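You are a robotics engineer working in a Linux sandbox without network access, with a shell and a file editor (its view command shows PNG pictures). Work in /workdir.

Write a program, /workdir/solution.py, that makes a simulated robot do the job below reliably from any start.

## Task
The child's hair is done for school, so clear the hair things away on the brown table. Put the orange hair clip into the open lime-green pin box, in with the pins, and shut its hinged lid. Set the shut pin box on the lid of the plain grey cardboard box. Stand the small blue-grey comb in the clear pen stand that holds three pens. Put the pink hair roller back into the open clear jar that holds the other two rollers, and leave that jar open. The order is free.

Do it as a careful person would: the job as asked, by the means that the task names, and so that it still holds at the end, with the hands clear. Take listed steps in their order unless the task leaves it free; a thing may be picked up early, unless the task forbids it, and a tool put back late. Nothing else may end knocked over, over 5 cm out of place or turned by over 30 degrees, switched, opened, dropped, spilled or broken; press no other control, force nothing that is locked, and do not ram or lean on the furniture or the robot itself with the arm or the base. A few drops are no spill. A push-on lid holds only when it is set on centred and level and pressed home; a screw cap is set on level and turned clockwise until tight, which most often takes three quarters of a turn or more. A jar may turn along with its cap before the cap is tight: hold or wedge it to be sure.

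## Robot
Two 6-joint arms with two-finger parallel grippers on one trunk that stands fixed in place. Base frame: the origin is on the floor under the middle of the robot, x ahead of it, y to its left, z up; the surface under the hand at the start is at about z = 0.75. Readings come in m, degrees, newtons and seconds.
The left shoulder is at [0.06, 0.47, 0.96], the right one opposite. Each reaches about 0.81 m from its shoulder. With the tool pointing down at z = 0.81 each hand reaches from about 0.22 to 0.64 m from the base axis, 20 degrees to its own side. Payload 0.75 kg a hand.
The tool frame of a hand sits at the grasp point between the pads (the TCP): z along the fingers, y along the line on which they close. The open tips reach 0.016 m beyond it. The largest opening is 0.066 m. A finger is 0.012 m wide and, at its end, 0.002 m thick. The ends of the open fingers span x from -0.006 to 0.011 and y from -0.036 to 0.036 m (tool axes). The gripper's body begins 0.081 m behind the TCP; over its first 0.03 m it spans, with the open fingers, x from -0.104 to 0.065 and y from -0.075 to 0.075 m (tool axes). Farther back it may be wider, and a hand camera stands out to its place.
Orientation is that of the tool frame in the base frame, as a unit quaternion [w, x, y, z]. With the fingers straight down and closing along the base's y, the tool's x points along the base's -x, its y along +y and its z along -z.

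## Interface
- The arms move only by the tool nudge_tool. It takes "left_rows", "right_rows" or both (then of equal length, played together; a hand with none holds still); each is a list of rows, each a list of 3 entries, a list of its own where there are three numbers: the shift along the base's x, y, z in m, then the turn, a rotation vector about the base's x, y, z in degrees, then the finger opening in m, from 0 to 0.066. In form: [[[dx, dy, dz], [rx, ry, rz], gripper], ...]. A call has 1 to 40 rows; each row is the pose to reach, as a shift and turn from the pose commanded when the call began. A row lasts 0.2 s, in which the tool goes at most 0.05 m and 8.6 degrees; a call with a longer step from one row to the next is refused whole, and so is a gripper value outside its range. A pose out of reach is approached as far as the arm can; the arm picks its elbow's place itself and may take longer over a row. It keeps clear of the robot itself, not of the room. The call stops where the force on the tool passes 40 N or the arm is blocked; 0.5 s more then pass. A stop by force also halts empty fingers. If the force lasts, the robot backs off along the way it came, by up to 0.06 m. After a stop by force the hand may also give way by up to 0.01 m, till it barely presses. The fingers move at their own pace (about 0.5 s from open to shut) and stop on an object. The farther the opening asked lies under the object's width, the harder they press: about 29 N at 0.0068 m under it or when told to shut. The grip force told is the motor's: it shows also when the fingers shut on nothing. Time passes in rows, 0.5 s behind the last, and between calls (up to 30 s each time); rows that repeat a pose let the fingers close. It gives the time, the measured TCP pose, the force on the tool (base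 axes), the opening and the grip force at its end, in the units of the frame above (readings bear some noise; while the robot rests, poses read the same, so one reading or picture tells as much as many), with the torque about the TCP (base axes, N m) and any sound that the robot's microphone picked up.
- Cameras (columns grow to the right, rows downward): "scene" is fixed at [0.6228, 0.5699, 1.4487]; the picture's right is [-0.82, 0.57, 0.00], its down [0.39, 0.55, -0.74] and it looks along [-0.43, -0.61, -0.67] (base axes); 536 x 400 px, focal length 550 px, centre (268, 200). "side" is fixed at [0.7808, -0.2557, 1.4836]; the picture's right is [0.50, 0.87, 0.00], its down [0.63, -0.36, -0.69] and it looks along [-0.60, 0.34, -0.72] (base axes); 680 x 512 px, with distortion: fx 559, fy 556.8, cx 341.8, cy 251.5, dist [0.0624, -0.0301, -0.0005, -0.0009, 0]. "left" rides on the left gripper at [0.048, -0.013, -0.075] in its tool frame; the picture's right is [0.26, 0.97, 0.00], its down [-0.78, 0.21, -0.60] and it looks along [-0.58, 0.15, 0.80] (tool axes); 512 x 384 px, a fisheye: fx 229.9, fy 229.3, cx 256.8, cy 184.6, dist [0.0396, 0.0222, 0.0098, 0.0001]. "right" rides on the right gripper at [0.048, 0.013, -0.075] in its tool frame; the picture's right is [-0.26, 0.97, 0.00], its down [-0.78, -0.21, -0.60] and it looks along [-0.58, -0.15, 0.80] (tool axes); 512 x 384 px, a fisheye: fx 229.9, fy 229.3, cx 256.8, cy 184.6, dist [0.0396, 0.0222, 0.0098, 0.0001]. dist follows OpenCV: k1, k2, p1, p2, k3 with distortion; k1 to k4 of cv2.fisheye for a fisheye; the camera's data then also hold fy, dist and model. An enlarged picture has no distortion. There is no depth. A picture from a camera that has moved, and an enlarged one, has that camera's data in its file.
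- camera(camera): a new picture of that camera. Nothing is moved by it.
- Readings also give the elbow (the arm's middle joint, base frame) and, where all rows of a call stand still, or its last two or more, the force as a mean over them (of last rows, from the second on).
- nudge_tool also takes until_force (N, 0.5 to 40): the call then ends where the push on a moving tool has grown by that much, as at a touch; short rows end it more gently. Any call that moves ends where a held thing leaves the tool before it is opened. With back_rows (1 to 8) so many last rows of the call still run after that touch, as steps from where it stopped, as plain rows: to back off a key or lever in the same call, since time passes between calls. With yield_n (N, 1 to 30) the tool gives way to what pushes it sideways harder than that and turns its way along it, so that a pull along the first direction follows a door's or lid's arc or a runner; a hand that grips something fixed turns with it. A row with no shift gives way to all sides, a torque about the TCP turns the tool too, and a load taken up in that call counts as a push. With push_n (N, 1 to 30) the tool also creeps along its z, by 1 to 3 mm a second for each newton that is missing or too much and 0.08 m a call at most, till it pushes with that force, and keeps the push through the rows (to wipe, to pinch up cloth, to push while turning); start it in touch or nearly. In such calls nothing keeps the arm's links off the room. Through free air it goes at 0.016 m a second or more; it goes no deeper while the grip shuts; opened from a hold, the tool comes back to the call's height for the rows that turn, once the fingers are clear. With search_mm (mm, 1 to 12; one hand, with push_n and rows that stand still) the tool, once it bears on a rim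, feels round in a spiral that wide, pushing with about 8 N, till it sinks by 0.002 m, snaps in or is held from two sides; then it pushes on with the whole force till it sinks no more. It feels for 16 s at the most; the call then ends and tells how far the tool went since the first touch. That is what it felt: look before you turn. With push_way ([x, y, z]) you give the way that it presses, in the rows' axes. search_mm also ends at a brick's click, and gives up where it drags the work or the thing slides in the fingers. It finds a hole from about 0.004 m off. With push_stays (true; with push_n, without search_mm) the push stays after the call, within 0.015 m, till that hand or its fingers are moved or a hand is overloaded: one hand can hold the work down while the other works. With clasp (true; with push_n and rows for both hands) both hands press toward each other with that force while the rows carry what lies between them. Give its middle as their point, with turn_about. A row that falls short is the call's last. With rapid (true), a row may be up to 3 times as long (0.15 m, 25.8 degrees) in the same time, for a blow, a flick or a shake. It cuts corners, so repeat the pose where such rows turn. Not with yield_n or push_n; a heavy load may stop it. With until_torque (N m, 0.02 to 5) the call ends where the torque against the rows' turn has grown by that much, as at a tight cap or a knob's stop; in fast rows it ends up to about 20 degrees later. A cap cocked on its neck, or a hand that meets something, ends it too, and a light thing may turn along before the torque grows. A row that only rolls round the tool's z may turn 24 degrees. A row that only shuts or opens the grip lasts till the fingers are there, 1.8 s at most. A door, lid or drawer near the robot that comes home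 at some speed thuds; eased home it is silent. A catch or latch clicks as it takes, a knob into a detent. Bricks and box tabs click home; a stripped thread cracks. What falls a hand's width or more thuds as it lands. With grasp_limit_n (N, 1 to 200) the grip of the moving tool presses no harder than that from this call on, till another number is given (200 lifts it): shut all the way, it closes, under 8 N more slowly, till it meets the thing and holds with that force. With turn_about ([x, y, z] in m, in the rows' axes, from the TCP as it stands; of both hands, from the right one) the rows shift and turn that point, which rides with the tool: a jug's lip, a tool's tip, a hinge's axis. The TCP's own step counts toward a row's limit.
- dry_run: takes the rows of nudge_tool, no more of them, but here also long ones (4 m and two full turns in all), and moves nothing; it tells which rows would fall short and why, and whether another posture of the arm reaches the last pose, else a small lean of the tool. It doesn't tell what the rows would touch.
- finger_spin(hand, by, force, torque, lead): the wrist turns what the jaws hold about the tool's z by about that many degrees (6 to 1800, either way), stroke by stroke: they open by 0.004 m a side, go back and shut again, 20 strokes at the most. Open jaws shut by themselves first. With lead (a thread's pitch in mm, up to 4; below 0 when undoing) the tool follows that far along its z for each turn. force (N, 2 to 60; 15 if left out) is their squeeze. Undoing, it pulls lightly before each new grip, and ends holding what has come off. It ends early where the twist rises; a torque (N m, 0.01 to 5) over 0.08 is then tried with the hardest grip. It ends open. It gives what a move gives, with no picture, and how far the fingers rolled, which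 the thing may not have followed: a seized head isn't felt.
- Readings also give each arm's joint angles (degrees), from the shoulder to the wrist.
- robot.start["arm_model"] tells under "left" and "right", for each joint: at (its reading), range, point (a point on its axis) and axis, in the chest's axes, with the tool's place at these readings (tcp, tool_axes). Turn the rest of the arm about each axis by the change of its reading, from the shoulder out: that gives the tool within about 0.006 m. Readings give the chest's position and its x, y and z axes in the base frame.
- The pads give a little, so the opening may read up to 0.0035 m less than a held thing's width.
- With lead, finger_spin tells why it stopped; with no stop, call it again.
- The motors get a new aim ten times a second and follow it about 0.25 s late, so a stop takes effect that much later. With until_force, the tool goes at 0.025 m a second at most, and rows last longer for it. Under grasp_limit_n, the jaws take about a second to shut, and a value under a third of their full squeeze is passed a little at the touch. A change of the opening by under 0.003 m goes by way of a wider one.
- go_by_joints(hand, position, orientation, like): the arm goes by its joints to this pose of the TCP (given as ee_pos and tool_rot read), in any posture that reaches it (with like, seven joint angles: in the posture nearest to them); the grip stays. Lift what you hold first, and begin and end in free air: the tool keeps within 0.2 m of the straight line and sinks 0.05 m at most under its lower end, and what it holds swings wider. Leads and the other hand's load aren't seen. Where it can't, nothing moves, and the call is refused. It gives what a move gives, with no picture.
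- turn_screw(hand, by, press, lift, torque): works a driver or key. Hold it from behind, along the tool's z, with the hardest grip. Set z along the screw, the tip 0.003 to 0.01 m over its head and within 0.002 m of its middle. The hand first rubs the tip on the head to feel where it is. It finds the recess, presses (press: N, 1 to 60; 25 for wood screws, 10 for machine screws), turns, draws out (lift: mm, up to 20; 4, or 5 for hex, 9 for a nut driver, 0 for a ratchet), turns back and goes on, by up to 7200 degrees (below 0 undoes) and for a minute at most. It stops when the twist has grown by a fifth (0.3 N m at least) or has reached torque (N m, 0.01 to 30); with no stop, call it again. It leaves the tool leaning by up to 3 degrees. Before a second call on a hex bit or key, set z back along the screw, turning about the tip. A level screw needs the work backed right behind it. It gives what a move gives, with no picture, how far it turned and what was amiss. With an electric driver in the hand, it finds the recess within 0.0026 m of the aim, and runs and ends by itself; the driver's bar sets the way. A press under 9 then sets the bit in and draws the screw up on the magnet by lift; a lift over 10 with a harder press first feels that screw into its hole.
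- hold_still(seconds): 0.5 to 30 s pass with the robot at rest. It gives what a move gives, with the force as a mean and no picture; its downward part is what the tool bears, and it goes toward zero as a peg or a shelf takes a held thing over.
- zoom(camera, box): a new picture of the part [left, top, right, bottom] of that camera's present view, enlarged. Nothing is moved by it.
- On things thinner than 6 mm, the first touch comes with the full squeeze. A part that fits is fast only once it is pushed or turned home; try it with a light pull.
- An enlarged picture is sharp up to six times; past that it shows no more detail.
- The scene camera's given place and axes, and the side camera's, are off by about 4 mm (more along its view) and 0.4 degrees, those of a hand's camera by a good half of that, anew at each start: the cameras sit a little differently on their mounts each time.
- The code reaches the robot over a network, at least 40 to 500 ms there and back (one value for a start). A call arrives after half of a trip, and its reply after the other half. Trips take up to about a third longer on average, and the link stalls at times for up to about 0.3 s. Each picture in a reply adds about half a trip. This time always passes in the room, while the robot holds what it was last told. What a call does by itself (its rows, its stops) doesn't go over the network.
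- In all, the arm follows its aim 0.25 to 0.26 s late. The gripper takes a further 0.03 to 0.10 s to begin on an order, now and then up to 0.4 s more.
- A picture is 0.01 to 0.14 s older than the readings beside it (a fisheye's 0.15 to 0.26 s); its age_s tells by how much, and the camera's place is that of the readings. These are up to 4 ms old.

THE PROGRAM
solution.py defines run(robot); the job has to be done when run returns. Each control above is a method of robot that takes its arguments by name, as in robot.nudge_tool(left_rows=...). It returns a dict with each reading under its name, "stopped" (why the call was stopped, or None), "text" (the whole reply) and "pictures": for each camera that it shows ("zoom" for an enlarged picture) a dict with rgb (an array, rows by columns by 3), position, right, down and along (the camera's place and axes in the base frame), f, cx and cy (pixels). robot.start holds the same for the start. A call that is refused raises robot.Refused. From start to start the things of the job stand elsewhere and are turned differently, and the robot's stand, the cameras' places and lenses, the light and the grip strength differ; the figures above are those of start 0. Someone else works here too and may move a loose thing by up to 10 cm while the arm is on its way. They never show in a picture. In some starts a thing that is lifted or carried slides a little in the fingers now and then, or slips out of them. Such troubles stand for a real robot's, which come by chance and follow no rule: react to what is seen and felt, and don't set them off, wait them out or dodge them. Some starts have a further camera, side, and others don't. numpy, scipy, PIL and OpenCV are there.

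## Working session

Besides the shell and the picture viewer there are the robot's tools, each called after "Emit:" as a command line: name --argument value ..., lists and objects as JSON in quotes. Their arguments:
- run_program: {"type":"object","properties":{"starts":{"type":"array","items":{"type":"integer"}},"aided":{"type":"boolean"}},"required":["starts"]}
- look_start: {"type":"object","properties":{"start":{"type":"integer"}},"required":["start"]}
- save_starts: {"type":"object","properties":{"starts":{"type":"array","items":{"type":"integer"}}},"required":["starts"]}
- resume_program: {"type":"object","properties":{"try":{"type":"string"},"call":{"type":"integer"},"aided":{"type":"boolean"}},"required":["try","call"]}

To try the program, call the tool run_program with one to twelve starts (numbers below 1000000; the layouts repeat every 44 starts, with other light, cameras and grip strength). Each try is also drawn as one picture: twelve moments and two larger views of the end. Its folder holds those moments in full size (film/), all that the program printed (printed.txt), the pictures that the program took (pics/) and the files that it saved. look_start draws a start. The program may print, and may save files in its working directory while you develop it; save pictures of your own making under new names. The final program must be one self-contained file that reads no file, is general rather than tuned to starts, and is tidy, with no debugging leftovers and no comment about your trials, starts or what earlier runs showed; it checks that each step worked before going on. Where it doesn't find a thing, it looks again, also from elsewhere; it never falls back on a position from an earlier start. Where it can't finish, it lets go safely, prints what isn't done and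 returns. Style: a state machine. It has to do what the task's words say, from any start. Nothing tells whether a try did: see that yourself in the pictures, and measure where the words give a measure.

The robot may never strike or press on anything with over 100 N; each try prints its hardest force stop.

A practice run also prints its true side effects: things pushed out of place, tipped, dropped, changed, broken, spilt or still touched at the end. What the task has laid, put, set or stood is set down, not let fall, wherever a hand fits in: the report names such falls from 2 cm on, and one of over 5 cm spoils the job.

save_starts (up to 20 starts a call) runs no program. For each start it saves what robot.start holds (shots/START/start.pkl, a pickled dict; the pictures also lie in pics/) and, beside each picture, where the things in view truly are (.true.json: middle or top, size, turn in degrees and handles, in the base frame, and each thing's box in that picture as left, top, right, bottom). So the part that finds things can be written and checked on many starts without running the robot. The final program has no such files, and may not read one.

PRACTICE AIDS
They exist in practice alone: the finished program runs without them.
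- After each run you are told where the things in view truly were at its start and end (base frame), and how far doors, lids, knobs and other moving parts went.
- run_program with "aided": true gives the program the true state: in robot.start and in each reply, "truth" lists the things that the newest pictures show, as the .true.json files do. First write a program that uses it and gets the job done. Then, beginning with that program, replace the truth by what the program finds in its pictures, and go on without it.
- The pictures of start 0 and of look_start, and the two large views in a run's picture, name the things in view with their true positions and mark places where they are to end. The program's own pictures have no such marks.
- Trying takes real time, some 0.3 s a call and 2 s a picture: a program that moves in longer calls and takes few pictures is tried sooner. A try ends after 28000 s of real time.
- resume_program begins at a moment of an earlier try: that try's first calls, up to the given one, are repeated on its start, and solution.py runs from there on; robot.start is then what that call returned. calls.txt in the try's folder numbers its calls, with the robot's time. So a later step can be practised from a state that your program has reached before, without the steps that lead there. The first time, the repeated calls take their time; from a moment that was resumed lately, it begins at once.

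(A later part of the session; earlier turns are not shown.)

```bash
cd /workdir; cat src/50_sight.py src/70_scene.py
```

```text
# ---------------------------------------------------------------- finding things in pictures

Sighting = namedtuple("Sighting", "pose angle quality")


def on_table(shift, twist):
    """The ways, one a row, in which a standing thing's pose may be off."""
    return np.array([[shift, 0, 0, 0, 0, 0], [0, shift, 0, 0, 0, 0], [0, 0, 0, 0, 0, twist]])


def pivoting(thing, pivot, shifts, turns):
    """The ways in which a thing may be off: shifted along the pivot's axes, or turned about them by some degrees."""
    spins = pivot.R.T * np.array(turns)[:, None] * RAD
    return np.vstack([np.c_[pivot.R.T * np.array(shifts)[:, None], 0 * spins],
                      np.c_[np.cross(spins, thing.p - pivot.p), spins]])


def edge_probes(view, shape, parts):
    """Points along the edges that the view shows: two corners each, the share between them, and a sign."""
    probes, first = [], 0
    signs = [1] * (len(parts) - len(shape.rims)) + [sign for _, sign in shape.rims]
    pixels = [np.float32(view.project(part)) for part in parts]
    rings = [cv2.convexHull(px, returnPoints=False).ravel() for px in pixels]
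    for index, (part, px, ring, sign) in enumerate(zip(parts, pixels, rings, signs)):
        ends = np.roll(ring, -1)
        run = np.r_[0, np.cumsum(norm(px[ends] - px[ring]) + 1e-3)]
        count = max(int(norm(np.ptp(part, axis=0)) / 0.0013), 32)
        at = np.interp((np.arange(count) + 0.5) / count * run[-1], run, np.arange(len(run)))
        a, b, share = ring[at.astype(int)], ends[at.astype(int)], at % 1
        free, spots = np.ones(count, bool), px[a] + share[:, None] * (px[b] - px[a])
        for other in (pixels[k][rings[k]] for k in range(len(parts)) if shape.lid and k != index):
            outward = unit(np.roll(other, -1, 0) - other)[:, ::-1] * [1, -1]
            free[1:] &= ((spots[1:, None] - other) * outward).sum(-1).max(1) > 1
        probes.append(np.c_[first + a, first + b, share, np.full(count, sign)][free])
        first += len(part)
    a, b, share, sign = np.vstack(probes).T
    return a.astype(int), b.astype(int), share[:, None], sign[:, None]


def edge_profiles(view, shape, parts, moved, reach, width):
    """How edge-like the picture is across each probe, and how far each of the moved models shifts the probe."""
    a, b, share, sign = edge_probes(view, shape, parts)
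    corners = np.vstack(parts)
    along = unit(corners[b] - corners[a])
    points = corners[a] + share * (corners[b] - corners[a])
    px = view.project(points)
    tangent = unit(view.project(points + 1e-4 * along) - px)
    normal = tangent[:, ::-1] * [1, -1]
    scale = view.f[0] / np.median(norm(points - view.pose.p))
    span, sigma = int(2 * reach * scale) + 12, max(2 * width * scale, 1.2)
    across = px[:, None] + normal[:, None] * np.arange(-span, span + 1)[:, None] / 2
    lines = [np.float32(np.clip(across + k * tangent[:, None], -1e4, 1e4)) for k in (-1.3, 0, 1.3)]
    values = np.mean([cv2.remap(view.cue(shape.cue), line, None, cv2.INTER_LINEAR) for line in lines], 0)
    shown = cv2.remap(view.cue(View.shown), lines[1], None, cv2.INTER_NEAREST)
    step = -np.gradient(gaussian_filter1d(values, sigma, axis=1), axis=1) * 2.5 * sigma * sign
    shown = minimum_filter1d(shown, 2 * int(sigma) + 3, axis=1)
    response = np.where(step > 0, 1, 0.3) * step / (np.abs(step) + 0.4) * shown
    shifts = ((view.project(moved[:, a] + share * (moved[:, b] - moved[:, a])) - px) * normal).sum(-1) * 2
    return response, shown[:, span], shifts, min(scale / 1500, 1)


def fit(views, shape, pose, modes, angle=0.0, sweep=0.0):
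    """The pose near the given one, within about two of each mode, at which the model's edges meet the pictures'."""
    random = np.random.default_rng(0)
    count, at = len(modes) + 1, np.zeros(len(modes) + 1)

    def placed(x):
        return [pose.nudged(x[:-1] @ modes).apply(part) for part in shape.parts(angle + x[-1] * sweep)]

    quality, scale = 0.0, 1.0
    while True:
        parts = placed(at)
        moved = np.array([np.vstack(placed(at + 0.01 * e)) for e in np.eye(count)])
        reach = 100 * scale * norm(norm(moved - np.vstack(parts)).T).max()
        looks = [edge_profiles(v, shape, parts, moved, 2.5 * reach, 0.15 * reach) for v in views]
        seen = max(sum(weight * shown.sum() for _, shown, _, weight in looks),
                   0.5 * sum(weight * len(shown) for _, shown, _, weight in looks))

        def rate(steps):
            total = 0
            for response, _, shifts, weight in looks:
                rows, columns = response.shape
                index = np.clip(100 * np.float32(steps) @ np.float32(shifts) + columns / 2, 0, columns - 1)
                total = total + weight * response[np.arange(rows), index.astype(np.int32)].sum(1)
            return total / seen - 0.002 * ((at + steps) ** 2).sum(1)

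        steps = np.vstack([np.zeros(count), random.uniform(-2, 2, (250 * count, count)) * scale])
        for keep, spread in ((12, 0.3), (6, 0.12), (3, 0.05)):
            steps = steps[np.argsort(-rate(steps))[:keep]]
            noise = random.normal(size=(300, count)) * spread * scale
            steps = np.vstack([steps, np.repeat(steps, 300 // keep, 0) + noise])
        rating = rate(steps)
        at, quality = at + steps[np.argsort(-rating)[:8]].mean(0), rating.max()
        if reach < 0.002:
            return Sighting(pose.nudged(at[:-1] @ modes), angle + at[-1] * sweep, quality)
        scale *= 0.3


def peaks(scores, count, apart):
    """Row and column of the highest scores that lie so many cells apart."""
    scores = scores.copy()
    for _ in range(count):
        i, j = np.unravel_index(scores.argmax(), scores.shape)
        cv2.circle(scores, (int(j), int(i)), apart, -1, -1)
        yield i, j


def candidates(views, shape, count, near, span, z=TABLE):
    """The likeliest standing poses of a thing, from matching its outlines to the pictures laid on their levels."""
    cell = 0.001 if shape.rims is RING else 0.002
    xs, ys = (np.arange(a, b, cell) for a, b in zip(near[:2] - span - 0.012, near[:2] + span + 0.012))
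    loops = shape.rims + [(solid[:20] * [1, 1, 0] + level * UP, 1) for solid in shape.solids
                          for level in {0, round(solid[20:, 2].mean(), 3)}]
    layers = []
    for loop, _ in loops:
        points = grid(xs, ys, [z + loop[0, 2]]).reshape(len(xs), len(ys), 3)
        slopes, seen = 0, 0.5
        for view in views:
            shown = cv2.erode(view.sample(view.cue(View.shown), points), np.ones((5, 5)))
            step = np.array(np.gradient(blur(view.sample(view.cue(shape.cue), points), 0.8))) * 3
            slopes, seen = slopes + shown * step / (np.hypot(*step) + 0.4), seen + shown
        layers.append(np.float32(slopes / np.sqrt(seen * np.maximum(seen, 0.5 + 0.6 * len(views)))))
    half = int(max(norm(loop[:, :2]).max() for loop, _ in loops) / cell) + 4
    yaws = np.arange(0, 2 * np.pi / max(shape.turns, 2), 7.5 * RAD) if shape.turns else [0.0]
    scores = np.zeros((len(yaws), len(xs), len(ys)), np.float32)
    for score, yaw in zip(scores, yaws):
        for layer, (loop, sign) in zip(layers, loops):
            corners = ((loop @ turn(2, yaw).T)[:, 1::-1] / cell + half) * 16
            inside = cv2.fillConvexPoly(np.zeros((2 * half + 1,) * 2, np.uint8), np.int32(corners), 255, cv2.LINE_8, 4)
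            kernels = np.float32(np.gradient(blur(np.float32(inside), 0.8)))
            kernels *= sign / np.hypot(*kernels).sum() / len(loops)
            score += sum(cv2.filter2D(g, -1, k, borderType=cv2.BORDER_CONSTANT) for g, k in zip(layer, kernels))
    return [Sighting(standing(xs[i], ys[j], yaws[scores[:, i, j].argmax()], z), 0.0, float(scores[:, i, j].max()))
            for i, j in peaks(scores.max(0), count, max(int(0.012 / cell), half // 2))]


def strength(views, cue, points):
    """How strongly the views that show each of a 2-d array of points agree on the cue there."""
    shown = np.array([view.sample(view.cue(View.shown), points) for view in views])
    values = np.array([view.sample(view.cue(cue), points) for view in views])
    return (np.clip(values, 0, 0.5) * shown).sum(0) / np.maximum(shown.sum(0), min(len(views), 2))


def find_pens(views, stand):
    """The pens in the stand, as pairs of ends in its frame: thin leaning lines that end in a cap of their colour."""
    cell, half = 0.0015, 50
    across, levels = cell * np.arange(-half, half + 1), np.linspace(0.03, 0.108, 14)
    steps = np.round(4.8 * turn(2, np.arange(8) * np.pi / 8)[:, :2, 0]).astype(int)
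    votes = np.zeros((len(levels), len(across), len(across), len(PEN_COLOURS)), np.float32)
    for layer, level in zip(votes, levels):
        points, seen = stand.apply(grid(across, across, [level])).reshape(len(across), -1, 3), 0.2
        for view in views:
            light, rg, gb = (blur(view.sample(c, points), 0.8) for c in view.cue(View.tones))
            colour = np.dstack([light, 3 * rg, 3 * gb])
            ridge = np.sqrt(np.max([((colour - np.roll(colour, s, (0, 1))) * (colour - np.roll(colour, -s, (0, 1))))
                                    .sum(-1).clip(0) for s in steps], 0))
            like = np.dstack([ridge / (ridge + 0.3) * (np.clip(likeness(rg, gb), 0, 1) if level > start else 1)
                              for likeness, start in PEN_COLOURS])
            weight = view.sample(view.cue(View.shown), points) * min(view.f[0] / norm(view.pose.p - stand.p) / 1000, 1)
            layer += weight[..., None] * np.log(0.1 + like)
            seen = seen + weight[..., None]
        layer[:] = blur(np.exp((layer - 0.4) / seen), 0.8) * (3 if level > 0.088 else 1)

    def crossing(level):
        return ends[:, :2] + (level - STAND_FLOOR) / (levels[-1] - STAND_FLOOR) * (ends[:, 2:] - ends[:, :2])

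    ends, pens = grid(*[np.arange(-0.029, 0.03, 0.003)] * 2, *[np.arange(-0.06, 0.061, 0.002)] * 2), []
    ends = ends[np.abs(crossing(STAND_HEIGHT)).max(-1) < STAND_SIDE / 2 - 0.003]
    scores = sum(layer[tuple(np.int32(np.round(crossing(level) / cell + half)).T)]
                 for layer, level in zip(votes, levels))
    for score in scores.T:
        foot, top = (np.r_[crossing(z)[score > 0.97 * score.max()].mean(0), z] for z in (STAND_FLOOR, levels[-1]))
        pens.append((foot, foot + PEN_LENGTH * unit(top - foot)))
    return pens


# ---------------------------------------------------------------- what is known of the table

# The least quality at which a fit counts as the thing, in the order in which things are looked for.
CONVINCING = {"pin box": 0.25, "grey box": 0.25, "jar": 0.2, "stand": 0.2, "comb": 0.3, "clip": 0.3, "roller": 0.22}
HOLDERS = {"roller": "jar", "comb": "stand", "clip": "pin box", "pin box": "grey box"}
ON_ITS_SIDE = Pose([0, 0, ROLLER_RADIUS], turn(1, np.pi / 2)) @ Pose([0, 0, -ROLLER_HEIGHT / 2])
PEN_CAPS = grid(*[np.arange(-0.05, 0.05, 0.003)] * 2, np.arange(0.09, 0.125, 0.008))
STAND_INSIDE = grid(*[np.arange(-0.03, 0.031, 0.003)] * 2, np.arange(0.02, 0.08, 0.006))
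EVERYWHERE = np.array([0.42, 0.04]), np.array([0.25, 0.44])
NOTHING = Sighting(Pose(), 0.0, 0.0)


def best_of(sightings):
    return max(sightings, key=lambda seen: seen.quality, default=NOTHING)


def shape_of(name, pose):
    """The model to fit; an upright roller's side is in shade, so it is known by the ring that is on top."""
    if name == "roller" and upright(pose):
        return SHAPES["ring" if pose.R[2, 2] > 0 else "other ring"]
    return SHAPES[name]


def hints(name, views, table):
    """Where a clear holder may be, as middles and spans, going by the rollers or the orange pen cap in it."""
    if name == "jar":
        return [(seen.pose.p, 0.02) for seen in candidates(views, SHAPES["ring"], 4, *EVERYWHERE, TABLE + JAR_FLOOR)]
    if name != "stand":
        return []
    xs, ys = (np.arange(middle - span, middle + span, 0.003) for middle, span in zip(*EVERYWHERE))
    levels = [strength(views, orangeness, grid(xs, ys, [TABLE + z]).reshape(len(xs), -1, 3))
              for z in np.arange(0.095, 0.125, 0.006)]
    caps = np.max([level - blur(level, 5) for level in levels], 0)
    caps *= table.covers(grid(xs, ys), 0.02).reshape(len(xs), -1)
    return [(np.array([xs[i], ys[j]]), 0.035) for i, j in peaks(caps, 5, 20)]


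def rings_in(views, jar):
    """The rollers that stand in the jar."""
    rough = candidates(views, SHAPES["ring"], 5, jar.p, 0.025, TABLE + JAR_FLOOR)
    fine = [fit(views, SHAPES["ring"], seen.pose, on_table(0.001, 0)) for seen in rough]
    rings = []
    for seen in sorted(fine, key=lambda seen: -seen.quality):
        if (seen.quality > 0.18 and norm(seen.pose.p - jar.p) < 0.025
                and all(norm(seen.pose.p - ring.p) > 0.018 for ring in rings)):
            rings.append(seen.pose)
    return rings


class Scene:
    """The job's things with what they hold, and the heights of everything else."""

    def __init__(self):
        self.table = TableMap()
        self.things, self.contents = {}, {}
        self.latched = False
        self.clutter = ROBOT_BODY

    def pose(self, name):
        if name not in self.things:
            raise Trouble(f"the {name} has not been found")
        return self.things[name].pose

    def body(self, name, lid_swing=1.0):
        points = SHAPES[name].body(self.things[name].angle * lid_swing)
        return self.pose(name).apply(np.vstack([points, self.contents.get(name, points[:0])]))

    def points(self, *but):
        return np.vstack([self.clutter] + [self.body(name) for name in self.things if name not in but])

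    def could_spill(self, name):
        return name == "pin box" and not self.latched

    def is_apart(self, name, sureness=0.0):
        """Tells whether the thing is seen away from its holder, with so many times the convincing quality."""
        return (name in self.things and self.things[name].quality >= sureness * CONVINCING[name]
                and norm((self.pose(name).p - self.pose(HOLDERS[name]).p)[:2]) > 0.04)

    def _vacant(self, name, pose):
        """Tells whether the thing could be there: on the table, and not in another thing's place."""
        return self.table.covers(pose.p[None, :2], 0)[0] and all(
            norm((pose.p - seen.pose.p)[:2]) > 0.8 * (SHAPES[name].girth + SHAPES[other].girth)
            for other, seen in self.things.items() if other != name)

    def _guesses(self, name, views, near, span, lying=False):
        """Rough sightings of a thing, in each way that it may be turned."""
        form = name if name != "roller" else "lying roller" if lying else "ring"
        quarters = {"pin box": range(4), "clip": (0, 2)}.get(name, [0])
        angles = np.array([0, 35, 70, 100]) * RAD if self.could_spill(name) else [0.0]
        rough = [seen for seen in candidates(views, SHAPES[form], 6, near, span) if self._vacant(name, seen.pose)]
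        ways = [standing(0, 0, quarter * np.pi / 2, 0) @ (ON_ITS_SIDE if lying else Pose()) for quarter in quarters]
        return [Sighting(seen.pose @ way, angle, 0) for seen in rough[:4] if seen.quality > 0.6 * rough[0].quality
                for way in ways for angle in angles]

    def refit(self, name, views, seen, spread=1.0):
        shape = shape_of(name, seen.pose)
        twist = 0 if shape.turns == 0 and upright(seen.pose) else 4 * RAD
        sweep = 0 if self.latched else 6 * RAD
        return fit(views, shape, seen.pose, on_table(0.003, twist) * spread, seen.angle, sweep * spread)

    def _best_guess(self, name, views, guesses):
        """The best fit among the guesses; the jar must hold rollers and the stand pens."""
        found = [self.refit(name, views, guess, 1.5) for guess in guesses]
        if name == "jar":
            found = [seen for seen in found if rings_in(views, seen.pose)]
        if name == "stand":
            found = [seen for seen in found if strength(views, orangeness, seen.pose.apply(PEN_CAPS)[None]).max() > 0.1]
        return best_of(found)

    def find(self, name, views, may_lie=False):
        """Looks for a thing anywhere within reach; tells whether it is there."""
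        self.things.pop(name, None)
        self.latched &= name != "pin box"
        regions = [EVERYWHERE] + hints(name, views, self.table)
        for lying in (False, True)[:1 + may_lie]:
            guesses = [guess for region in regions for guess in self._guesses(name, views, *region, lying)]
            seen = self._best_guess(name, views, guesses)
            if seen.quality > CONVINCING[name]:
                self.things[name] = seen
                return True
        return False

    def follow(self, name, views):
        """Finds a thing again at or near its last place; tells whether it is there."""
        last = self.things[name]
        here = self.refit(name, views, last)
        doubtful = here.quality < 1.3 * CONVINCING[name] or name == "clip"
        away = [guess for guess in self._guesses(name, views, last.pose.p, 0.12, not upright(last.pose))
                if doubtful or norm((guess.pose.p - here.pose.p)[:2]) > 0.005]
        there = self._best_guess(name, views, away)
        seen = there if there.quality > 1.15 * here.quality else here
        if seen.quality < CONVINCING[name] * (0.7 if seen is here else 1):
            return False
        step = 2 * np.pi / (SHAPES[name].turns or 360)
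        back = step * np.round(wrap(last.pose.yaw - seen.pose.yaw) / step) if upright(seen.pose) else 0
        self.things[name] = seen._replace(pose=seen.pose @ standing(0, 0, back, 0))
        return True

    def confirm(self, name, view):
        """Tells whether the view plainly shows the thing in its place."""
        seen = self.refit(name, [view], self.things[name])
        if seen.quality < CONVINCING[name] or norm(seen.pose.p - self.pose(name).p) > 0.003:
            return False
        self.things[name] = seen
        return True

    def is_stowed(self, name, views):
        """Tells whether the thing is seen where it is to end."""
        holder = self.pose(HOLDERS[name])
        if name == "roller":
            return self.study_jar(views) > 2
        if name == "comb":
            return max(strength([view], deep_blue, holder.apply(STAND_INSIDE)[None]).mean() for view in views) > 0.03
        floor, tilt = (BOX_FLOOR, 8) if name == "clip" else (GREY_BOX_HEIGHT, 1)
        rough = [seen.pose @ standing(0, 0, yaw, 0)
                 for seen in candidates(views, SHAPES[name], 2, holder.p, 0.025, TABLE + floor)
                 for yaw in np.arange(0, 2 * np.pi, np.pi if name == "clip" else np.pi / 2)]
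        seen = best_of(fit(views, SHAPES[name], pose, pivoting(pose, pose, [0.003, 0.003, 0.001], [tilt, tilt, 5]))
                       for pose in rough)
        if seen.quality < CONVINCING[name]:
            return False
        self.things[name], placed = seen, holder.inv() @ seen.pose
        if name == "clip":
            return (np.abs(placed.apply(SHAPES[name].solids[0])) < [0.0315, 0.028, 0.027]).all()
        return (np.abs(placed.p[:2]) < [0.025, 0.018]).all()

    def study_jar(self, views):
        """Notes where the rollers in the jar stand; gives their number."""
        jar = self.pose("jar")
        rings = rings_in(views, jar)
        if len(rings) >= 2:
            self.contents["jar"] = np.vstack([(jar.inv() @ ring).apply(SHAPES["roller"].body()) for ring in rings])
        return len(rings)

    def study_stand(self, views):
        """Notes which way round the stand's dividers are and how its pens lean."""
        turned = [self.pose("stand") @ standing(0, 0, quarter * np.pi / 2, 0) for quarter in range(4)]
        stand = max(turned, key=lambda pose: fit(views, SHAPES["dividers"], pose, on_table(0.0006, 0.3 * RAD)).quality)
        pens = [np.linspace(*ends, 30)[:, None] + circle(PEN_RADIUS, 0)[::3] for ends in find_pens(views, stand)]
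        self.things["stand"] = self.things["stand"]._replace(pose=stand)
        self.contents["stand"] = np.vstack([SHAPES["dividers"].body(), np.reshape(pens, (-1, 3))])

    def stow(self, name):
        """Counts a thing among its holder's contents from now on."""
        if name in self.things:
            points = self.pose(HOLDERS[name]).inv().apply(self.body(name))
            self.contents[HOLDERS[name]] = np.vstack([points, self.contents.get(HOLDERS[name], points[:0])])
            del self.things[name]

    def map_clutter(self, views):
        """Whatever no picture sees bare wood through is taken as filled, from the table up."""
        xs, ys, zs = np.arange(0.18, 0.82, 0.004), np.arange(-0.44, 0.56, 0.004), np.arange(0.002, 0.14, 0.005)
        voxels = grid(xs, ys, TABLE + zs).reshape(len(xs), -1, 3)
        free = sum(view.sample(cv2.erode(np.float32(view.bare()), np.ones((2, 2))), voxels) > 0.98 for view in views)
        heights = 0.005 * np.cumprod(free.reshape(len(xs), len(ys), -1) == 0, 2).sum(2)
        cells = grid(xs, ys)
        bodies = np.vstack([[0, 0, 0]] + [self.body(name) for name in self.things])
        known = binary_fill_holes((cKDTree(bodies[:, :2]).query(cells)[0] < 0.014).reshape(heights.shape))
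        heights *= ~known & self.table.covers(cells, 0.02).reshape(heights.shape)
        heights = heights[:len(xs) // 2 * 2, :len(ys) // 2 * 2].reshape(len(xs) // 2, 2, -1, 2).max((1, 3)).ravel()
        tops = np.c_[grid(xs[1::2] - 0.002, ys[1::2] - 0.002), heights]
        columns = np.vstack([tops - depth * UP for depth in np.arange(0, 0.14, 0.04)])
        self.clutter = np.vstack([ROBOT_BODY, columns[columns[:, 2] > 0.001] + TABLE * UP])

    def free_spots(self, name):
        """Poses on the bare table for the thing, the cheaper the more room it has there and on to its holder."""
        spots = grid(np.arange(0.22, 0.6, 0.02), np.arange(-0.3, 0.4, 0.02))
        radius, others = norm(SHAPES[name].points[:, :2]).max(), self.points(name, HOLDERS[name])
        gaps = cKDTree(self.points(name)[:, :2]).query(spots)[0] - radius
        onward = np.linspace(spots, self.pose(HOLDERS[name]).p[:2], 12)
        leeway = cKDTree(others[others[:, 2] > TABLE + 0.05, :2]).query(onward)[0]
        costs = 3 * np.clip(1 - gaps / 0.07, 0, 1) ** 2 + 4 * np.clip(1 - leeway / 0.07, 0, 1).mean(0)
        good = (gaps > 0.012) & self.table.covers(spots, radius + 0.035)
        index, yaw = grid(np.flatnonzero(good), np.arange(12) * np.pi / 6).T
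        return standing(*spots[index.astype(int)].T, yaw), costs[index.astype(int)]
```

```bash
cd /workdir; cat src/60_plan.py
```

```text
# ---------------------------------------------------------------- choosing grasps and places

# The hand behind its fingers: the rail, the camera, the housing opposite it and the wrist, as low and high corners.
HAND_BOXES = np.array([[[-0.031, -0.077, -0.119], [0.028, 0.077, -0.088]],
                       [[0, -0.03, -0.125], [0.062, 0.03, -0.086]],
                       [[-0.118, -0.025, -0.16], [0, 0.025, -0.103]],
                       [[-0.038, -0.035, -0.29], [0.032, 0.035, -0.119]]])
HAND_CORNERS = np.vstack([grid(*box.T) for box in HAND_BOXES])
# The robot's base plate and shoulders, with the margin that it keeps from them.
ROBOT_BODY = np.vstack([grid(np.arange(0.06, 0.18, 0.028), np.arange(-0.55, 0.56, 0.02), [0.79, 0.83, 0.868]),
                        grid([0.185], np.arange(-0.55, 0.56, 0.01), [0.79, 0.81, 0.833]),
                        *(grid([0.125], side * np.arange(0.41, 0.54, 0.02), np.arange(0.89, 1.05, 0.02))
                          for side in (1, -1))])
RISE, STAND_OFF = 0.03 * UP, 0.055
# How far a joint turns in a row.
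PACE, CARRYING_PACE = 5.5 * RAD, 3.5 * RAD
SLANTS = np.vstack([np.zeros(3), 0.6 * turn(2, np.arange(8) * np.pi / 4)[:, :, 0]])

# Hand poses in a thing's frame, each with a cost, the opening to come with, and the thing's width between the pads.
Grasps = namedtuple("Grasps", "hands costs openings widths")
# Poses for a thing, each with a cost and the shift to where its way in begins, and how far the fingers may open there.
Places = namedtuple("Places", "poses costs rises play")
# A way to handle a thing, with the state that sets about it.
Plan = namedtuple("Plan", "cost state arm place rise grasp opening width", defaults=[None] * 7)
NO_PLAN = Plan(np.inf)


def hand_gap(hands, opening, points):
    """How far each hand pose stays from the points and, but for its fingertips, from the table."""
    p, R = hands.p.reshape(-1, 3), hands.R.reshape(-1, 3, 3)
    half = np.broadcast_to(np.float32(opening) / 2, len(p))
    gaps = np.minimum((R[:, 2] @ HAND_CORNERS.T).min(1), 0.017 - half * np.abs(R[:, 2, 1])) + p[:, 2] - TABLE
    for part in (np.s_[i:i + 24] for i in range(0, len(p), 24)):
        middles = p[part] - 0.13 * R[part, :, 2]
        near = points[(np.abs(points - middles.mean(0)) < 0.18 + np.ptp(middles, axis=0)).all(1)]
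        if len(near):
            axes = np.float32(R[part].transpose(2, 0, 1))
            x, y, z = axes @ np.float32(near.T) - (axes * np.float32(p[part])).sum(-1, keepdims=True)
            y, back = np.abs(y), np.clip(-z, 0, 0.058)
            out = y - half[part, None]
            beside = 0.95 * (np.abs(x) - 0.0052 - 0.335 * back + 0.2 * np.maximum(out, 0))
            across = np.maximum(0.05 * back - out, 0.9 * (out - 0.0023 - 0.455 * back))
            gap = np.maximum(np.maximum(beside, across), np.maximum(z, -0.1 - z))
            for low, high in np.float32(HAND_BOXES):
                gap = np.minimum(gap, np.maximum(np.maximum(np.maximum(low[0] - x, x - high[0]), y - high[1]),
                                                 np.maximum(low[2] - z, z - high[2])))
            gaps[part] = np.minimum(gaps[part], gap.min(1))
    return gaps.reshape(hands.p.shape[:-1])


def gap_cost(gap):
    return np.where(gap > 0, 6 * np.clip(1 - gap / 0.009, 0, 1) ** 2 + 0.5 * np.clip(1 - gap / 0.025, 0, 1), np.inf)


def lowering_cost(hands, rises, openings, points):
    """The cost of how near the hands come to the points on their way in to these poses."""
    rises, openings = np.broadcast_to(rises, hands.p.shape), np.broadcast_to(openings, len(hands))
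    keys = np.round(np.c_[hands.p * 2000, hands.R.reshape(-1, 9) * 50, rises * 200, openings * 200])
    _, first, same = np.unique(keys, axis=0, return_index=True, return_inverse=True)
    hands, rises, openings, gaps = hands[first], rises[first], openings[first], np.ones(len(first))
    for share in np.linspace(0, 1, 2 + int(norm(rises).max() / 0.02)) ** 1.5:
        left = gaps > 0
        gaps[left] = np.minimum(gaps[left], hand_gap(hands[left].shifted(share * rises[left]), openings[left], points))
    return gap_cost(gaps)[same.ravel()]


def reach_cost(arm, hands, rises=RISE):
    """The cost of how near the arm comes to its limits, and of how poorly its camera sees the table."""
    low, high = arm.joints_for(hands), arm.joints_for(hands.shifted(rises))
    slack = np.where(np.abs(high - low).max(-1) < 1, np.minimum(arm.slack(low), arm.slack(high)), -1)
    view = np.arccos(np.clip(-hands.R[..., 2, :] @ arm.mount.R[:, 2], -1, 1))
    return np.where(slack > 0, 2 * np.clip(1 - slack / (14 * RAD), 0, 1) ** 2 + strain(low) + 0.3 * view ** 4, np.inf)


def pinches(spots, pitches, rolls=(0,)):
    """Hand poses and their costs; a spot is where the lowest fingertip corner's level is met, and a heading."""
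    index, flip, pitch, roll = grid(range(len(spots)), [0, np.pi], np.array(pitches) * RAD, np.array(rolls) * RAD).T
    spots = np.array(spots, float)[index.astype(int)]
    R = turn(2, spots[:, 3] + flip) @ turn(0, roll) @ turn(1, pitch) @ DOWNWARD
    lift = 0.0052 * np.abs(np.sin(pitch)) + 0.012 * np.abs(np.sin(roll))
    return Pose(spots[:, :3] + lift[:, None] * UP, R), 0.5 * pitch ** 2 + (roll / (11 * RAD)) ** 2


def grasps_of(name, seen):
    """The ways to take a thing as it stands or lies."""
    pose, pitches = seen.pose, range(-50, 51, 5)

    def spot(x, y, z, heading=0.0):
        return [*pose.apply(np.array([[x, y, z]]))[0], pose.yaw + heading]

    if name == "comb":
        ends = [spot(side * (COMB_LENGTH / 2 - 0.011), 0, 0) for side in (1, -1)]
        (hands, costs), opening, width = pinches(ends, pitches), 0.048, COMB_WIDTH
    elif name == "clip":
        # Across its middle, or else by its ends with the fingertips level.
        middle = [*spot(-0.001, 0, 0.005)[:2], pose.apply(SHAPES[name].body())[:, 2].min() + 0.001]
        hands, costs = pinches([middle + [pose.yaw], middle + [pose.yaw + np.pi / 2]], pitches, range(-12, 13, 4))
        by_ends = np.abs(hands.R[:, :, 1] @ pose.R[:, 0]) > 0.5
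        costs += by_ends * np.where(np.abs(hands.R[:, 2, 1]) < RAD, 2, 1000)
        opening, width = np.where(by_ends, [[FULLY_OPEN], [0.05]], [[0.028], [0.012]])
    elif name == "roller" and upright(pose):
        top = pose.apply(ROLLER[np.argsort(pose.apply(ROLLER)[:, 2])[20:]]).mean(0) - 0.01 * UP
        spots = [[*top, heading] for heading in np.arange(12) * np.pi / 12]
        (hands, costs), opening, width = pinches(spots, range(-42, 43, 6)), 0.044, 2 * ROLLER_RADIUS
    elif name == "roller":
        ends = [[*spot(0, 0, z)[:2], spot(0, 0, z)[2] - 0.006, np.arctan2(pose.R[1, 2], pose.R[0, 2])]
                for z in (0.01, ROLLER_HEIGHT - 0.01)]
        (hands, costs), opening, width = pinches(ends, pitches), 0.044, 2 * ROLLER_RADIUS
    elif seen.angle < 10 * RAD:
        beside_tab = [spot(side * x, 0.0007, z) for side in (1, -1)
                      for x, z in ((0.01, 0.005), (0.015, 0.008), (0.02, 0.011))]
        (hands, costs), opening, width = pinches(beside_tab, pitches), FULLY_OPEN, 0.059
        costs += ((pose.inv() @ hands).p[:, 0] / 0.015) ** 4 / 3
    else:
        # The open box is taken by a wall, with the pads upright: a twist as they close would toss the pins.
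        sides = [spot(side * 0.03, y, 0.011, np.pi / 2) for side in (1, -1) for y in (-0.014, -0.005)]
        front = [spot(x, -0.0267, 0.011) for x in (-0.015, 0, 0.015)]
        (hands, costs), opening, width = pinches(sides + front, range(-54, 55, 3)), 0.018, 0.0025
    useful = costs < 100
    return Grasps((pose.inv() @ hands)[useful], *(each[useful] for each in np.broadcast_arrays(costs, opening, width)))


def picking_costs(arm, grasps, pose, points):
    hands = pose @ grasps.hands
    costs = grasps.costs + reach_cost(arm, hands)
    able = np.isfinite(costs)
    if able.any():
        costs[able] += lowering_cost(hands[able], RISE, grasps.openings[able], points)
    return costs


def placing_costs(arm, grasps, places, points, wanted=True):
    """The cost of each place, one a column, for each wanted grasp."""
    hands = places.poses[None] @ grasps.hands[:, None]
    costs = np.where(np.reshape(wanted, (-1, 1)), places.costs + reach_cost(arm, hands, places.rises), np.inf)
    g, p = np.nonzero(np.isfinite(costs))
    if len(g):
        costs[g, p] += lowering_cost(hands[g, p], places.rises[p], grasps.widths[g] + places.play, points)
    return costs


def room(poses, body, points, way=UP):
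    """How far a thing stays from the points on its way in to each pose, all of them at one height."""
    above = points[points[:, 2] > poses[0].apply(body)[:, 2].min()]
    flat = np.eye(3) - np.outer(way, way)
    return cKDTree(above @ flat).query(poses.apply(body) @ flat)[0].min(-1)


def varied(poses, costs, rises, play, turns=Pose()[None]):
    """Each of the poses in each of the thing's own equivalent turns."""
    a, b = grid(np.flatnonzero(np.isfinite(costs)), range(len(turns))).astype(int).T
    return Places(poses[a] @ turns[b], costs[a], np.broadcast_to(rises, poses.p.shape)[a], play)


def about(middle, *rotations):
    """Every combination of the rotations, as turns about the middle point."""
    R = np.array([np.linalg.multi_dot([np.eye(3), *combination]) for combination in itertools.product(*rotations)])
    return Pose(middle, R) @ Pose(-np.array(middle))


HALF_TURNS = [turn(axis, [0, np.pi]) for axis in range(3)]
ROLLER_TURNS = about([0, 0, ROLLER_HEIGHT / 2], turn(2, np.arange(24) * np.pi / 12), HALF_TURNS[0])


def places_in_jar(jar, points):
    """Beside the other rollers: in where there is most room, then a little towards the middle for the fingers."""
    spots = grid(*[np.arange(-0.02, 0.0201, 0.001)] * 2)
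    spots = spots[norm(spots) < 0.02]
    gaps = room(jar @ standing(*spots.T, z=JAR_FLOOR), circle(ROLLER_RADIUS, 0), points)
    entry = spots[gaps.argmax()]
    inwards, fall = grid([0, 0.002], np.arange(0.002, 0.024, 0.003)).T
    poses = jar @ standing(*(entry - inwards[:, None] * unit(entry)).T, z=JAR_FLOOR + fall)
    rises = (jar @ standing(*entry, z=JAR_HEIGHT + 0.02)).p - poses.p
    return varied(poses, (fall / 0.014) ** 2 + 7 * (fall > 0.018) + (inwards / 0.003) ** 2, rises, 0.004, ROLLER_TURNS)


def places_in_stand(stand, points):
    """Upright or leaning a little; room counts most at the rim, since lower down the pens and walls guide it."""
    points = points[norm(points - stand.p - 0.07 * UP) < 0.1]
    edge = np.linspace([COMB_LENGTH / 2, -COMB_WIDTH / 2, 0], [COMB_LENGTH / 2, COMB_WIDTH / 2, 0], 11)
    middle = COMB_THICKNESS / 2 * UP
    spots = grid(np.arange(-0.029, 0.0291, 0.001), np.arange(-0.018, 0.0181, 0.003))
    found = []
    for yaw, lean, height in grid(np.arange(24) * np.pi / 12, [0, 10 * RAD], [0.002, 0.011, 0.019]):
        tilted = Pose(R=turn(1, lean + np.pi / 2)) @ Pose(-edge[5] - middle)
        poses = stand @ standing(0, 0, yaw, STAND_FLOOR + height) @ standing(*spots.T, z=0) @ tilted
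        way = -poses.R[0, :, 0]
        deep, high = (room(poses, edge + middle, points[points[:, 2] > TABLE + level], way) - COMB_THICKNESS / 2
                      for level in (0, 0.055))
        costs = gap_cost(np.minimum(high, deep + 0.005)) + 0.1 * gap_cost(deep) + (height / 0.019) ** 2
        found.append((costs.min(), poses.p[costs.argmin()], poses.R[0], way * (STAND_HEIGHT + 0.015 - height)))
    costs, p, R, rises = map(np.array, zip(*found))
    costs[costs > costs.min() + 5] = np.inf
    return varied(Pose(p, R), costs, rises, 0.008, about(middle, HALF_TURNS[0], HALF_TURNS[2]))


def places_in_box(box, clip, points):
    lying = Pose([0, 0, 0.006], turn(2, -clip.yaw) @ clip.R) @ Pose([0, 0, -0.006])
    y, yaw, tip, roll = grid([-0.005, 0], np.arange(-45, 46, 15) * RAD, [-0.2, 0, 0.2], [-0.25, 0, 0.25]).T
    height = BOX_FLOOR + 0.008 + 0.02 * np.abs(tip) + 0.008 * np.abs(roll)
    poses = box @ standing(0, y, yaw, height) @ Pose(R=turn(1, tip) @ turn(0, roll)) @ lying
    costs = 0.5 * gap_cost(room(poses, SHAPES["clip"].body(), points) - 0.001) + (tip / 0.2) ** 2 + (roll / 0.35) ** 2
    return varied(poses, costs, RISE, 0.007, about([0, 0, 0], HALF_TURNS[2]))


def places_on_grey_box(grey_box):
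    yaw = np.arange(24) * np.pi / 12
    return varied(grey_box @ standing(0, 0, yaw, GREY_BOX_HEIGHT), 0.4 * np.sin(2 * yaw) ** 2, RISE, 0.007)


def sway_cost(arm, start, end, grasp):
    """The cost of how far a load that could spill tips half way between these joint positions."""
    tilt = np.arccos(np.clip((arm.true_pose((start + end) / 2).R[..., 2, :] * grasp.R[..., 2, :]).sum(-1), -1, 1))
    return np.where(tilt < 35 * RAD, (tilt / (12 * RAD)) ** 2, np.inf)


def best_plan(arms, grasps, pose, places, pick_points, place_points, spills):
    """The cheapest way for one arm to take the thing from its pose to one of the places."""
    plans = []
    for arm in arms:
        picking = picking_costs(arm, grasps, pose, pick_points)
        costs = picking[:, None] + placing_costs(arm, grasps, places, place_points, picking < picking.min() + 5)
        g, p = np.nonzero(np.isfinite(costs))
        if len(g):
            start, end = (arm.joints_for(at @ grasps.hands[g]) for at in (pose, places.poses[p]))
            costs = costs[g, p] + 0.15 * np.abs(end - start).max(-1) ** 2
            if spills:
                costs += sway_cost(arm, start, end, grasps.hands[g])
            g, p = g[costs.argmin()], p[costs.argmin()]
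            plans.append(Plan(costs.min(), "pick", arm, places.poses[p], places.rises[p],
                              grasps.hands[g], grasps.openings[g], grasps.widths[g]))
    return min(plans, key=lambda plan: plan.cost, default=NO_PLAN)


def cost_by_pose(arms, hands, costs, poses):
    """For a thing at each of the poses, the least cost over the arms and over the hand poses in its frame."""
    least = np.full(len(poses), np.inf)
    for arm, cost in zip(arms, costs):
        for index in np.argsort(cost)[:30]:
            if np.isfinite(cost[index]):
                least = np.minimum(least, cost[index] + reach_cost(arm, poses @ hands[index]))
    return least


def lid_sweep(angle):
    """A fingertip's way, in the pin box's frame, from behind the open lid round the hinge to the shut lid's top."""
    angles = (angle + 24 * RAD) * (1 - np.linspace(0, 1, 91) ** 1.3)
    return HINGE + turn(0, -angles) @ [0, -0.047, SHUT_HEIGHT - BOX_HEIGHT]


def plan_shutting(arms, box, points):
    """The cheapest arm and hand orientation to swing the lid shut with; the plan's place is where it sets out."""
    sweep = box.pose.apply(lid_sweep(box.angle))
    spots = [[0, 0, 0, box.pose.yaw + k * np.pi / 6] for k in range(6)]
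    hands, costs = pinches(spots, range(-45, 46, 15), (-12, 0, 12))
    start, body = Pose(sweep[0], hands.R), box.pose.apply(SHAPES["pin box"].body(box.angle))
    costs = 0.5 * costs + lowering_cost(start, RISE, 0, np.vstack([points, body]))
    costs += sum(gap_cost(hand_gap(Pose(tip, hands.R), 0, points)) for tip in sweep[[40, 65, 90]])
    costs += 3 * np.clip(hands.R[:, :, 2] @ box.pose.R[:, 1], 0, 1) ** 2
    plans = []
    for arm in arms:
        path = arm.joints_for(Pose(sweep[:, None], hands.R))
        total = costs + np.max([reach_cost(arm, Pose(tip, hands.R)) for tip in sweep[::18]], 0)
        total[np.ptp(path, axis=0).max(-1) > 1.2] = np.inf
        plans.append(Plan(total.min(), "shut", arm, start[total.argmin()], RISE))
    return min(plans, key=lambda plan: plan.cost)


def plan_dragging(arms, name, seen, shifts, points):
    """The cheapest way to slide a thing under the closed fingertips, by one of the shifts, to where it can be taken."""
    pose, body, grasps = seen.pose, SHAPES[name].body(), grasps_of(name, seen)
    low = points[points[:, 2] < TABLE + 0.039]
    gaps = [room(pose.shifted(share * shifts), body, low) for share in np.linspace(0, 1, 5)]
    shifts = shifts[np.min(gaps, 0) > np.minimum(gaps[0] - 0.002, 0.006)]
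    onward = [30 * norm(shift) + min(picking_costs(arm, grasps, pose.shifted(shift), points).min() for arm in arms)
              for shift in shifts]
    top = pose.p + body[:, 2].max() * UP
    hands, costs = pinches([[*top, k * np.pi / 6] for k in range(6)], range(-60, 61, 10))
    plans, rises = [], -STAND_OFF * hands.R[:, :, 2]
    for index, arm in itertools.product(np.argsort(onward)[:6], arms):
        total = costs + np.max([reach_cost(arm, at, rises) + lowering_cost(at, rises, 0, points)
                                for at in (hands.shifted(share * shifts[index]) for share in (0, 0.5, 1))], 0)
        plans.append(Plan(total.min() + onward[index], "drag", arm, pose.shifted(shifts[index]),
                          rises[total.argmin()], pose.inv() @ hands[total.argmin()]))
    return min(plans, key=lambda plan: plan.cost, default=NO_PLAN)


def vantage(arm, target, distance, heading, points):
    """A hand pose that looks down at the target, as steeply as the arm can, with its cost."""
    tilt, further = grid(np.arange(0, 51, 10) * RAD, [0, 0.03, 0.06]).T
    R = turn(2, np.arctan2(*(target - arm.shoulder)[1::-1])) @ turn(1, -tilt) @ turn(2, heading) @ DOWNWARD
    hands = Pose(target + 0.015 * R[..., 0] - (distance + further)[:, None] * R[..., 2], R)
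    joints = arm.joints_for(hands)
    able = (arm.slack(joints) > 2 * RAD) & (hand_gap(hands, FULLY_OPEN, points) > 0.025)
    costs = np.where(able, tilt ** 2 + 5 * further + strain(joints), np.inf)
    return costs.min(), hands[costs.argmin()]


def clearance(hands, opening, load, points):
    """How far each hand pose keeps the hand and its load from the points and from the table."""
    carried = hands.apply(load)
    near = points[((points > carried.min((0, 1)) - 0.04) & (points < carried.max((0, 1)) + 0.04)).all(1)]
    gaps = cKDTree(np.vstack([near, [0, 0, 0]])).query(carried)[0]
    return np.minimum(np.minimum(gaps, carried[..., 2] - TABLE).min(-1), hand_gap(hands, opening, points))


def route(arm, goal, load, points, pace):
    """Joint positions up, across and down to the goal, no higher than it takes to keep the hand and its load clear."""
    def gaps(path):
        return clearance(arm.true_pose(path), arm.opening, load, points)

    def leeway(q, slant):
        return np.minimum(gaps(arm.raised(q, 0.06, slant)), 0.014).mean() - 0.001 * norm(slant)

    ends, best = (arm.q, arm.joints_for(goal)), (0.004, None)
    slants = [SLANTS[0] if leeway(q, SLANTS[0]) > 0.013 else max(SLANTS, key=lambda slant: leeway(q, slant))
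              for q in ends]
    for level in TABLE + np.arange(0, 0.31, 0.025):
        up, down = (unstretched(arm.raised(q, max(level - pose.p[2], 0), slant))
                    for q, pose, slant in zip(ends, (arm.pose, goal), slants))
        count = 2 * int(np.abs((down[-1] - up[-1]) * [1, 1, 1, 0.7, 0.7, 0.6]).max() / pace) + 3
        across = np.linspace(up[-1], down[-1], count)
        gap = gaps(across).min()
        if gap > best[0] and all(leg.min() > min(0.003, leg[0] - 0.001) for leg in (gaps(up), gaps(down))):
            best = gap, np.vstack([up[1:], across[::2], down[::-1]])
            if gap > 0.022:
                break
    if best[1] is None or arm.slack(ends[1]) < -2 * RAD:
        raise Trouble(f"the {arm.name} arm finds no clear way")
    return best[1]


def cheapest_chain(pairs, weights, first, last):
    """The nodes along the cheapest way through a graph, from the first one to the last if that can be reached."""
    graph = csr_matrix((weights, pairs.T), (max(pairs.max(initial=0), first, last) + 1,) * 2)
    chain, onward = [first], dijkstra(graph, directed=False, indices=last, return_predecessors=True)[1]
    while onward[chain[-1]] >= 0:
        chain.append(onward[chain[-1]])
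    return chain


def rounded(arm, corners):
    """Joint positions, one a row at a carrying pace, along the way through these, with its corners rounded."""
    rows = np.maximum(np.abs(np.diff(corners, axis=0)).max(1) / CARRYING_PACE,
                      norm(np.diff(arm.true_pose(corners).p, axis=0)) / 0.016)
    marks = np.r_[0, np.cumsum(rows)]
    path = np.transpose([np.interp(np.arange(-1.5, marks[-1] + 2.5, 0.5), marks, each) for each in corners.T])
    return gaussian_filter1d(path, 1.2, axis=0, mode="nearest")[4::2]


def low_route(arm, goal, load, points, table):
    """Joint positions that take a load round tall things, low over the table, where a fall does least harm; or None.

    The way is sought on a lattice of hand poses beside, above and below the straight line.
    """
    def gaps_at(q):
        return np.maximum(clearance(arm.true_pose(q), arm.opening, load, points), 0.001)

    out, back = (unstretched(q[None]) for q in (arm.q, arm.joints_for(goal)))
    start, swing = arm.true_pose(out[-1]).p, back[-1] - out[-1]
    way = arm.true_pose(back[-1]).p - start
    count = 1 + int(max(norm(way) / 0.02, np.abs(swing).max() / (9 * RAD)))
    cells = grid(range(count + 1), range(-6, 7), range(-7, 13))
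    share, offsets = cells[:, :1] / count, cells[:, 1:] @ [0.02 * unit(np.cross(UP, way)), 0.0125 * UP]
    hands = Pose(start + share * way + offsets, arm.true_pose(out[-1] + share * swing).R)
    joints, heights = arm.joints_for(hands), (hands.R[:, 2] @ load.T).min(1) + hands.p[:, 2] - TABLE
    able = (arm.slack(joints) > 0) & (joints[:, 2] > STRETCHED - 2 * RAD) & (heights > 0.015)
    if not able.any():
        return None
    gaps = np.full(len(cells), 0.001)
    gaps[able] = gaps_at(joints[able])
    costs = heights + 0.03 * (1 + (0.019 / gaps) ** 6) + 0.2 * ~table.covers(hands.p[:, :2], 0.03)
    pairs = cKDTree(cells).query_pairs(1.8, output_type="ndarray")
    pairs = pairs[gaps[pairs].min(1) > 0.002]
    lengths = norm(np.subtract(*hands.p[pairs.T])) + 0.5 * np.abs(np.subtract(*joints[pairs.T])).max(1) ** 2
    first, last = np.flatnonzero(~cells[:, 1:].any(1))[[0, -1]]
    chain = cheapest_chain(pairs, lengths * costs[pairs].sum(1), first, last)
    if chain[-1] != last:
        return None
    path = np.vstack([out, rounded(arm, joints[chain]), back[::-1]])
    gaps = gaps_at(path)
    return path[1:] if gaps.min() > min(0.013, gaps[0] - 0.001, gaps[-1] - 0.001) else None
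```

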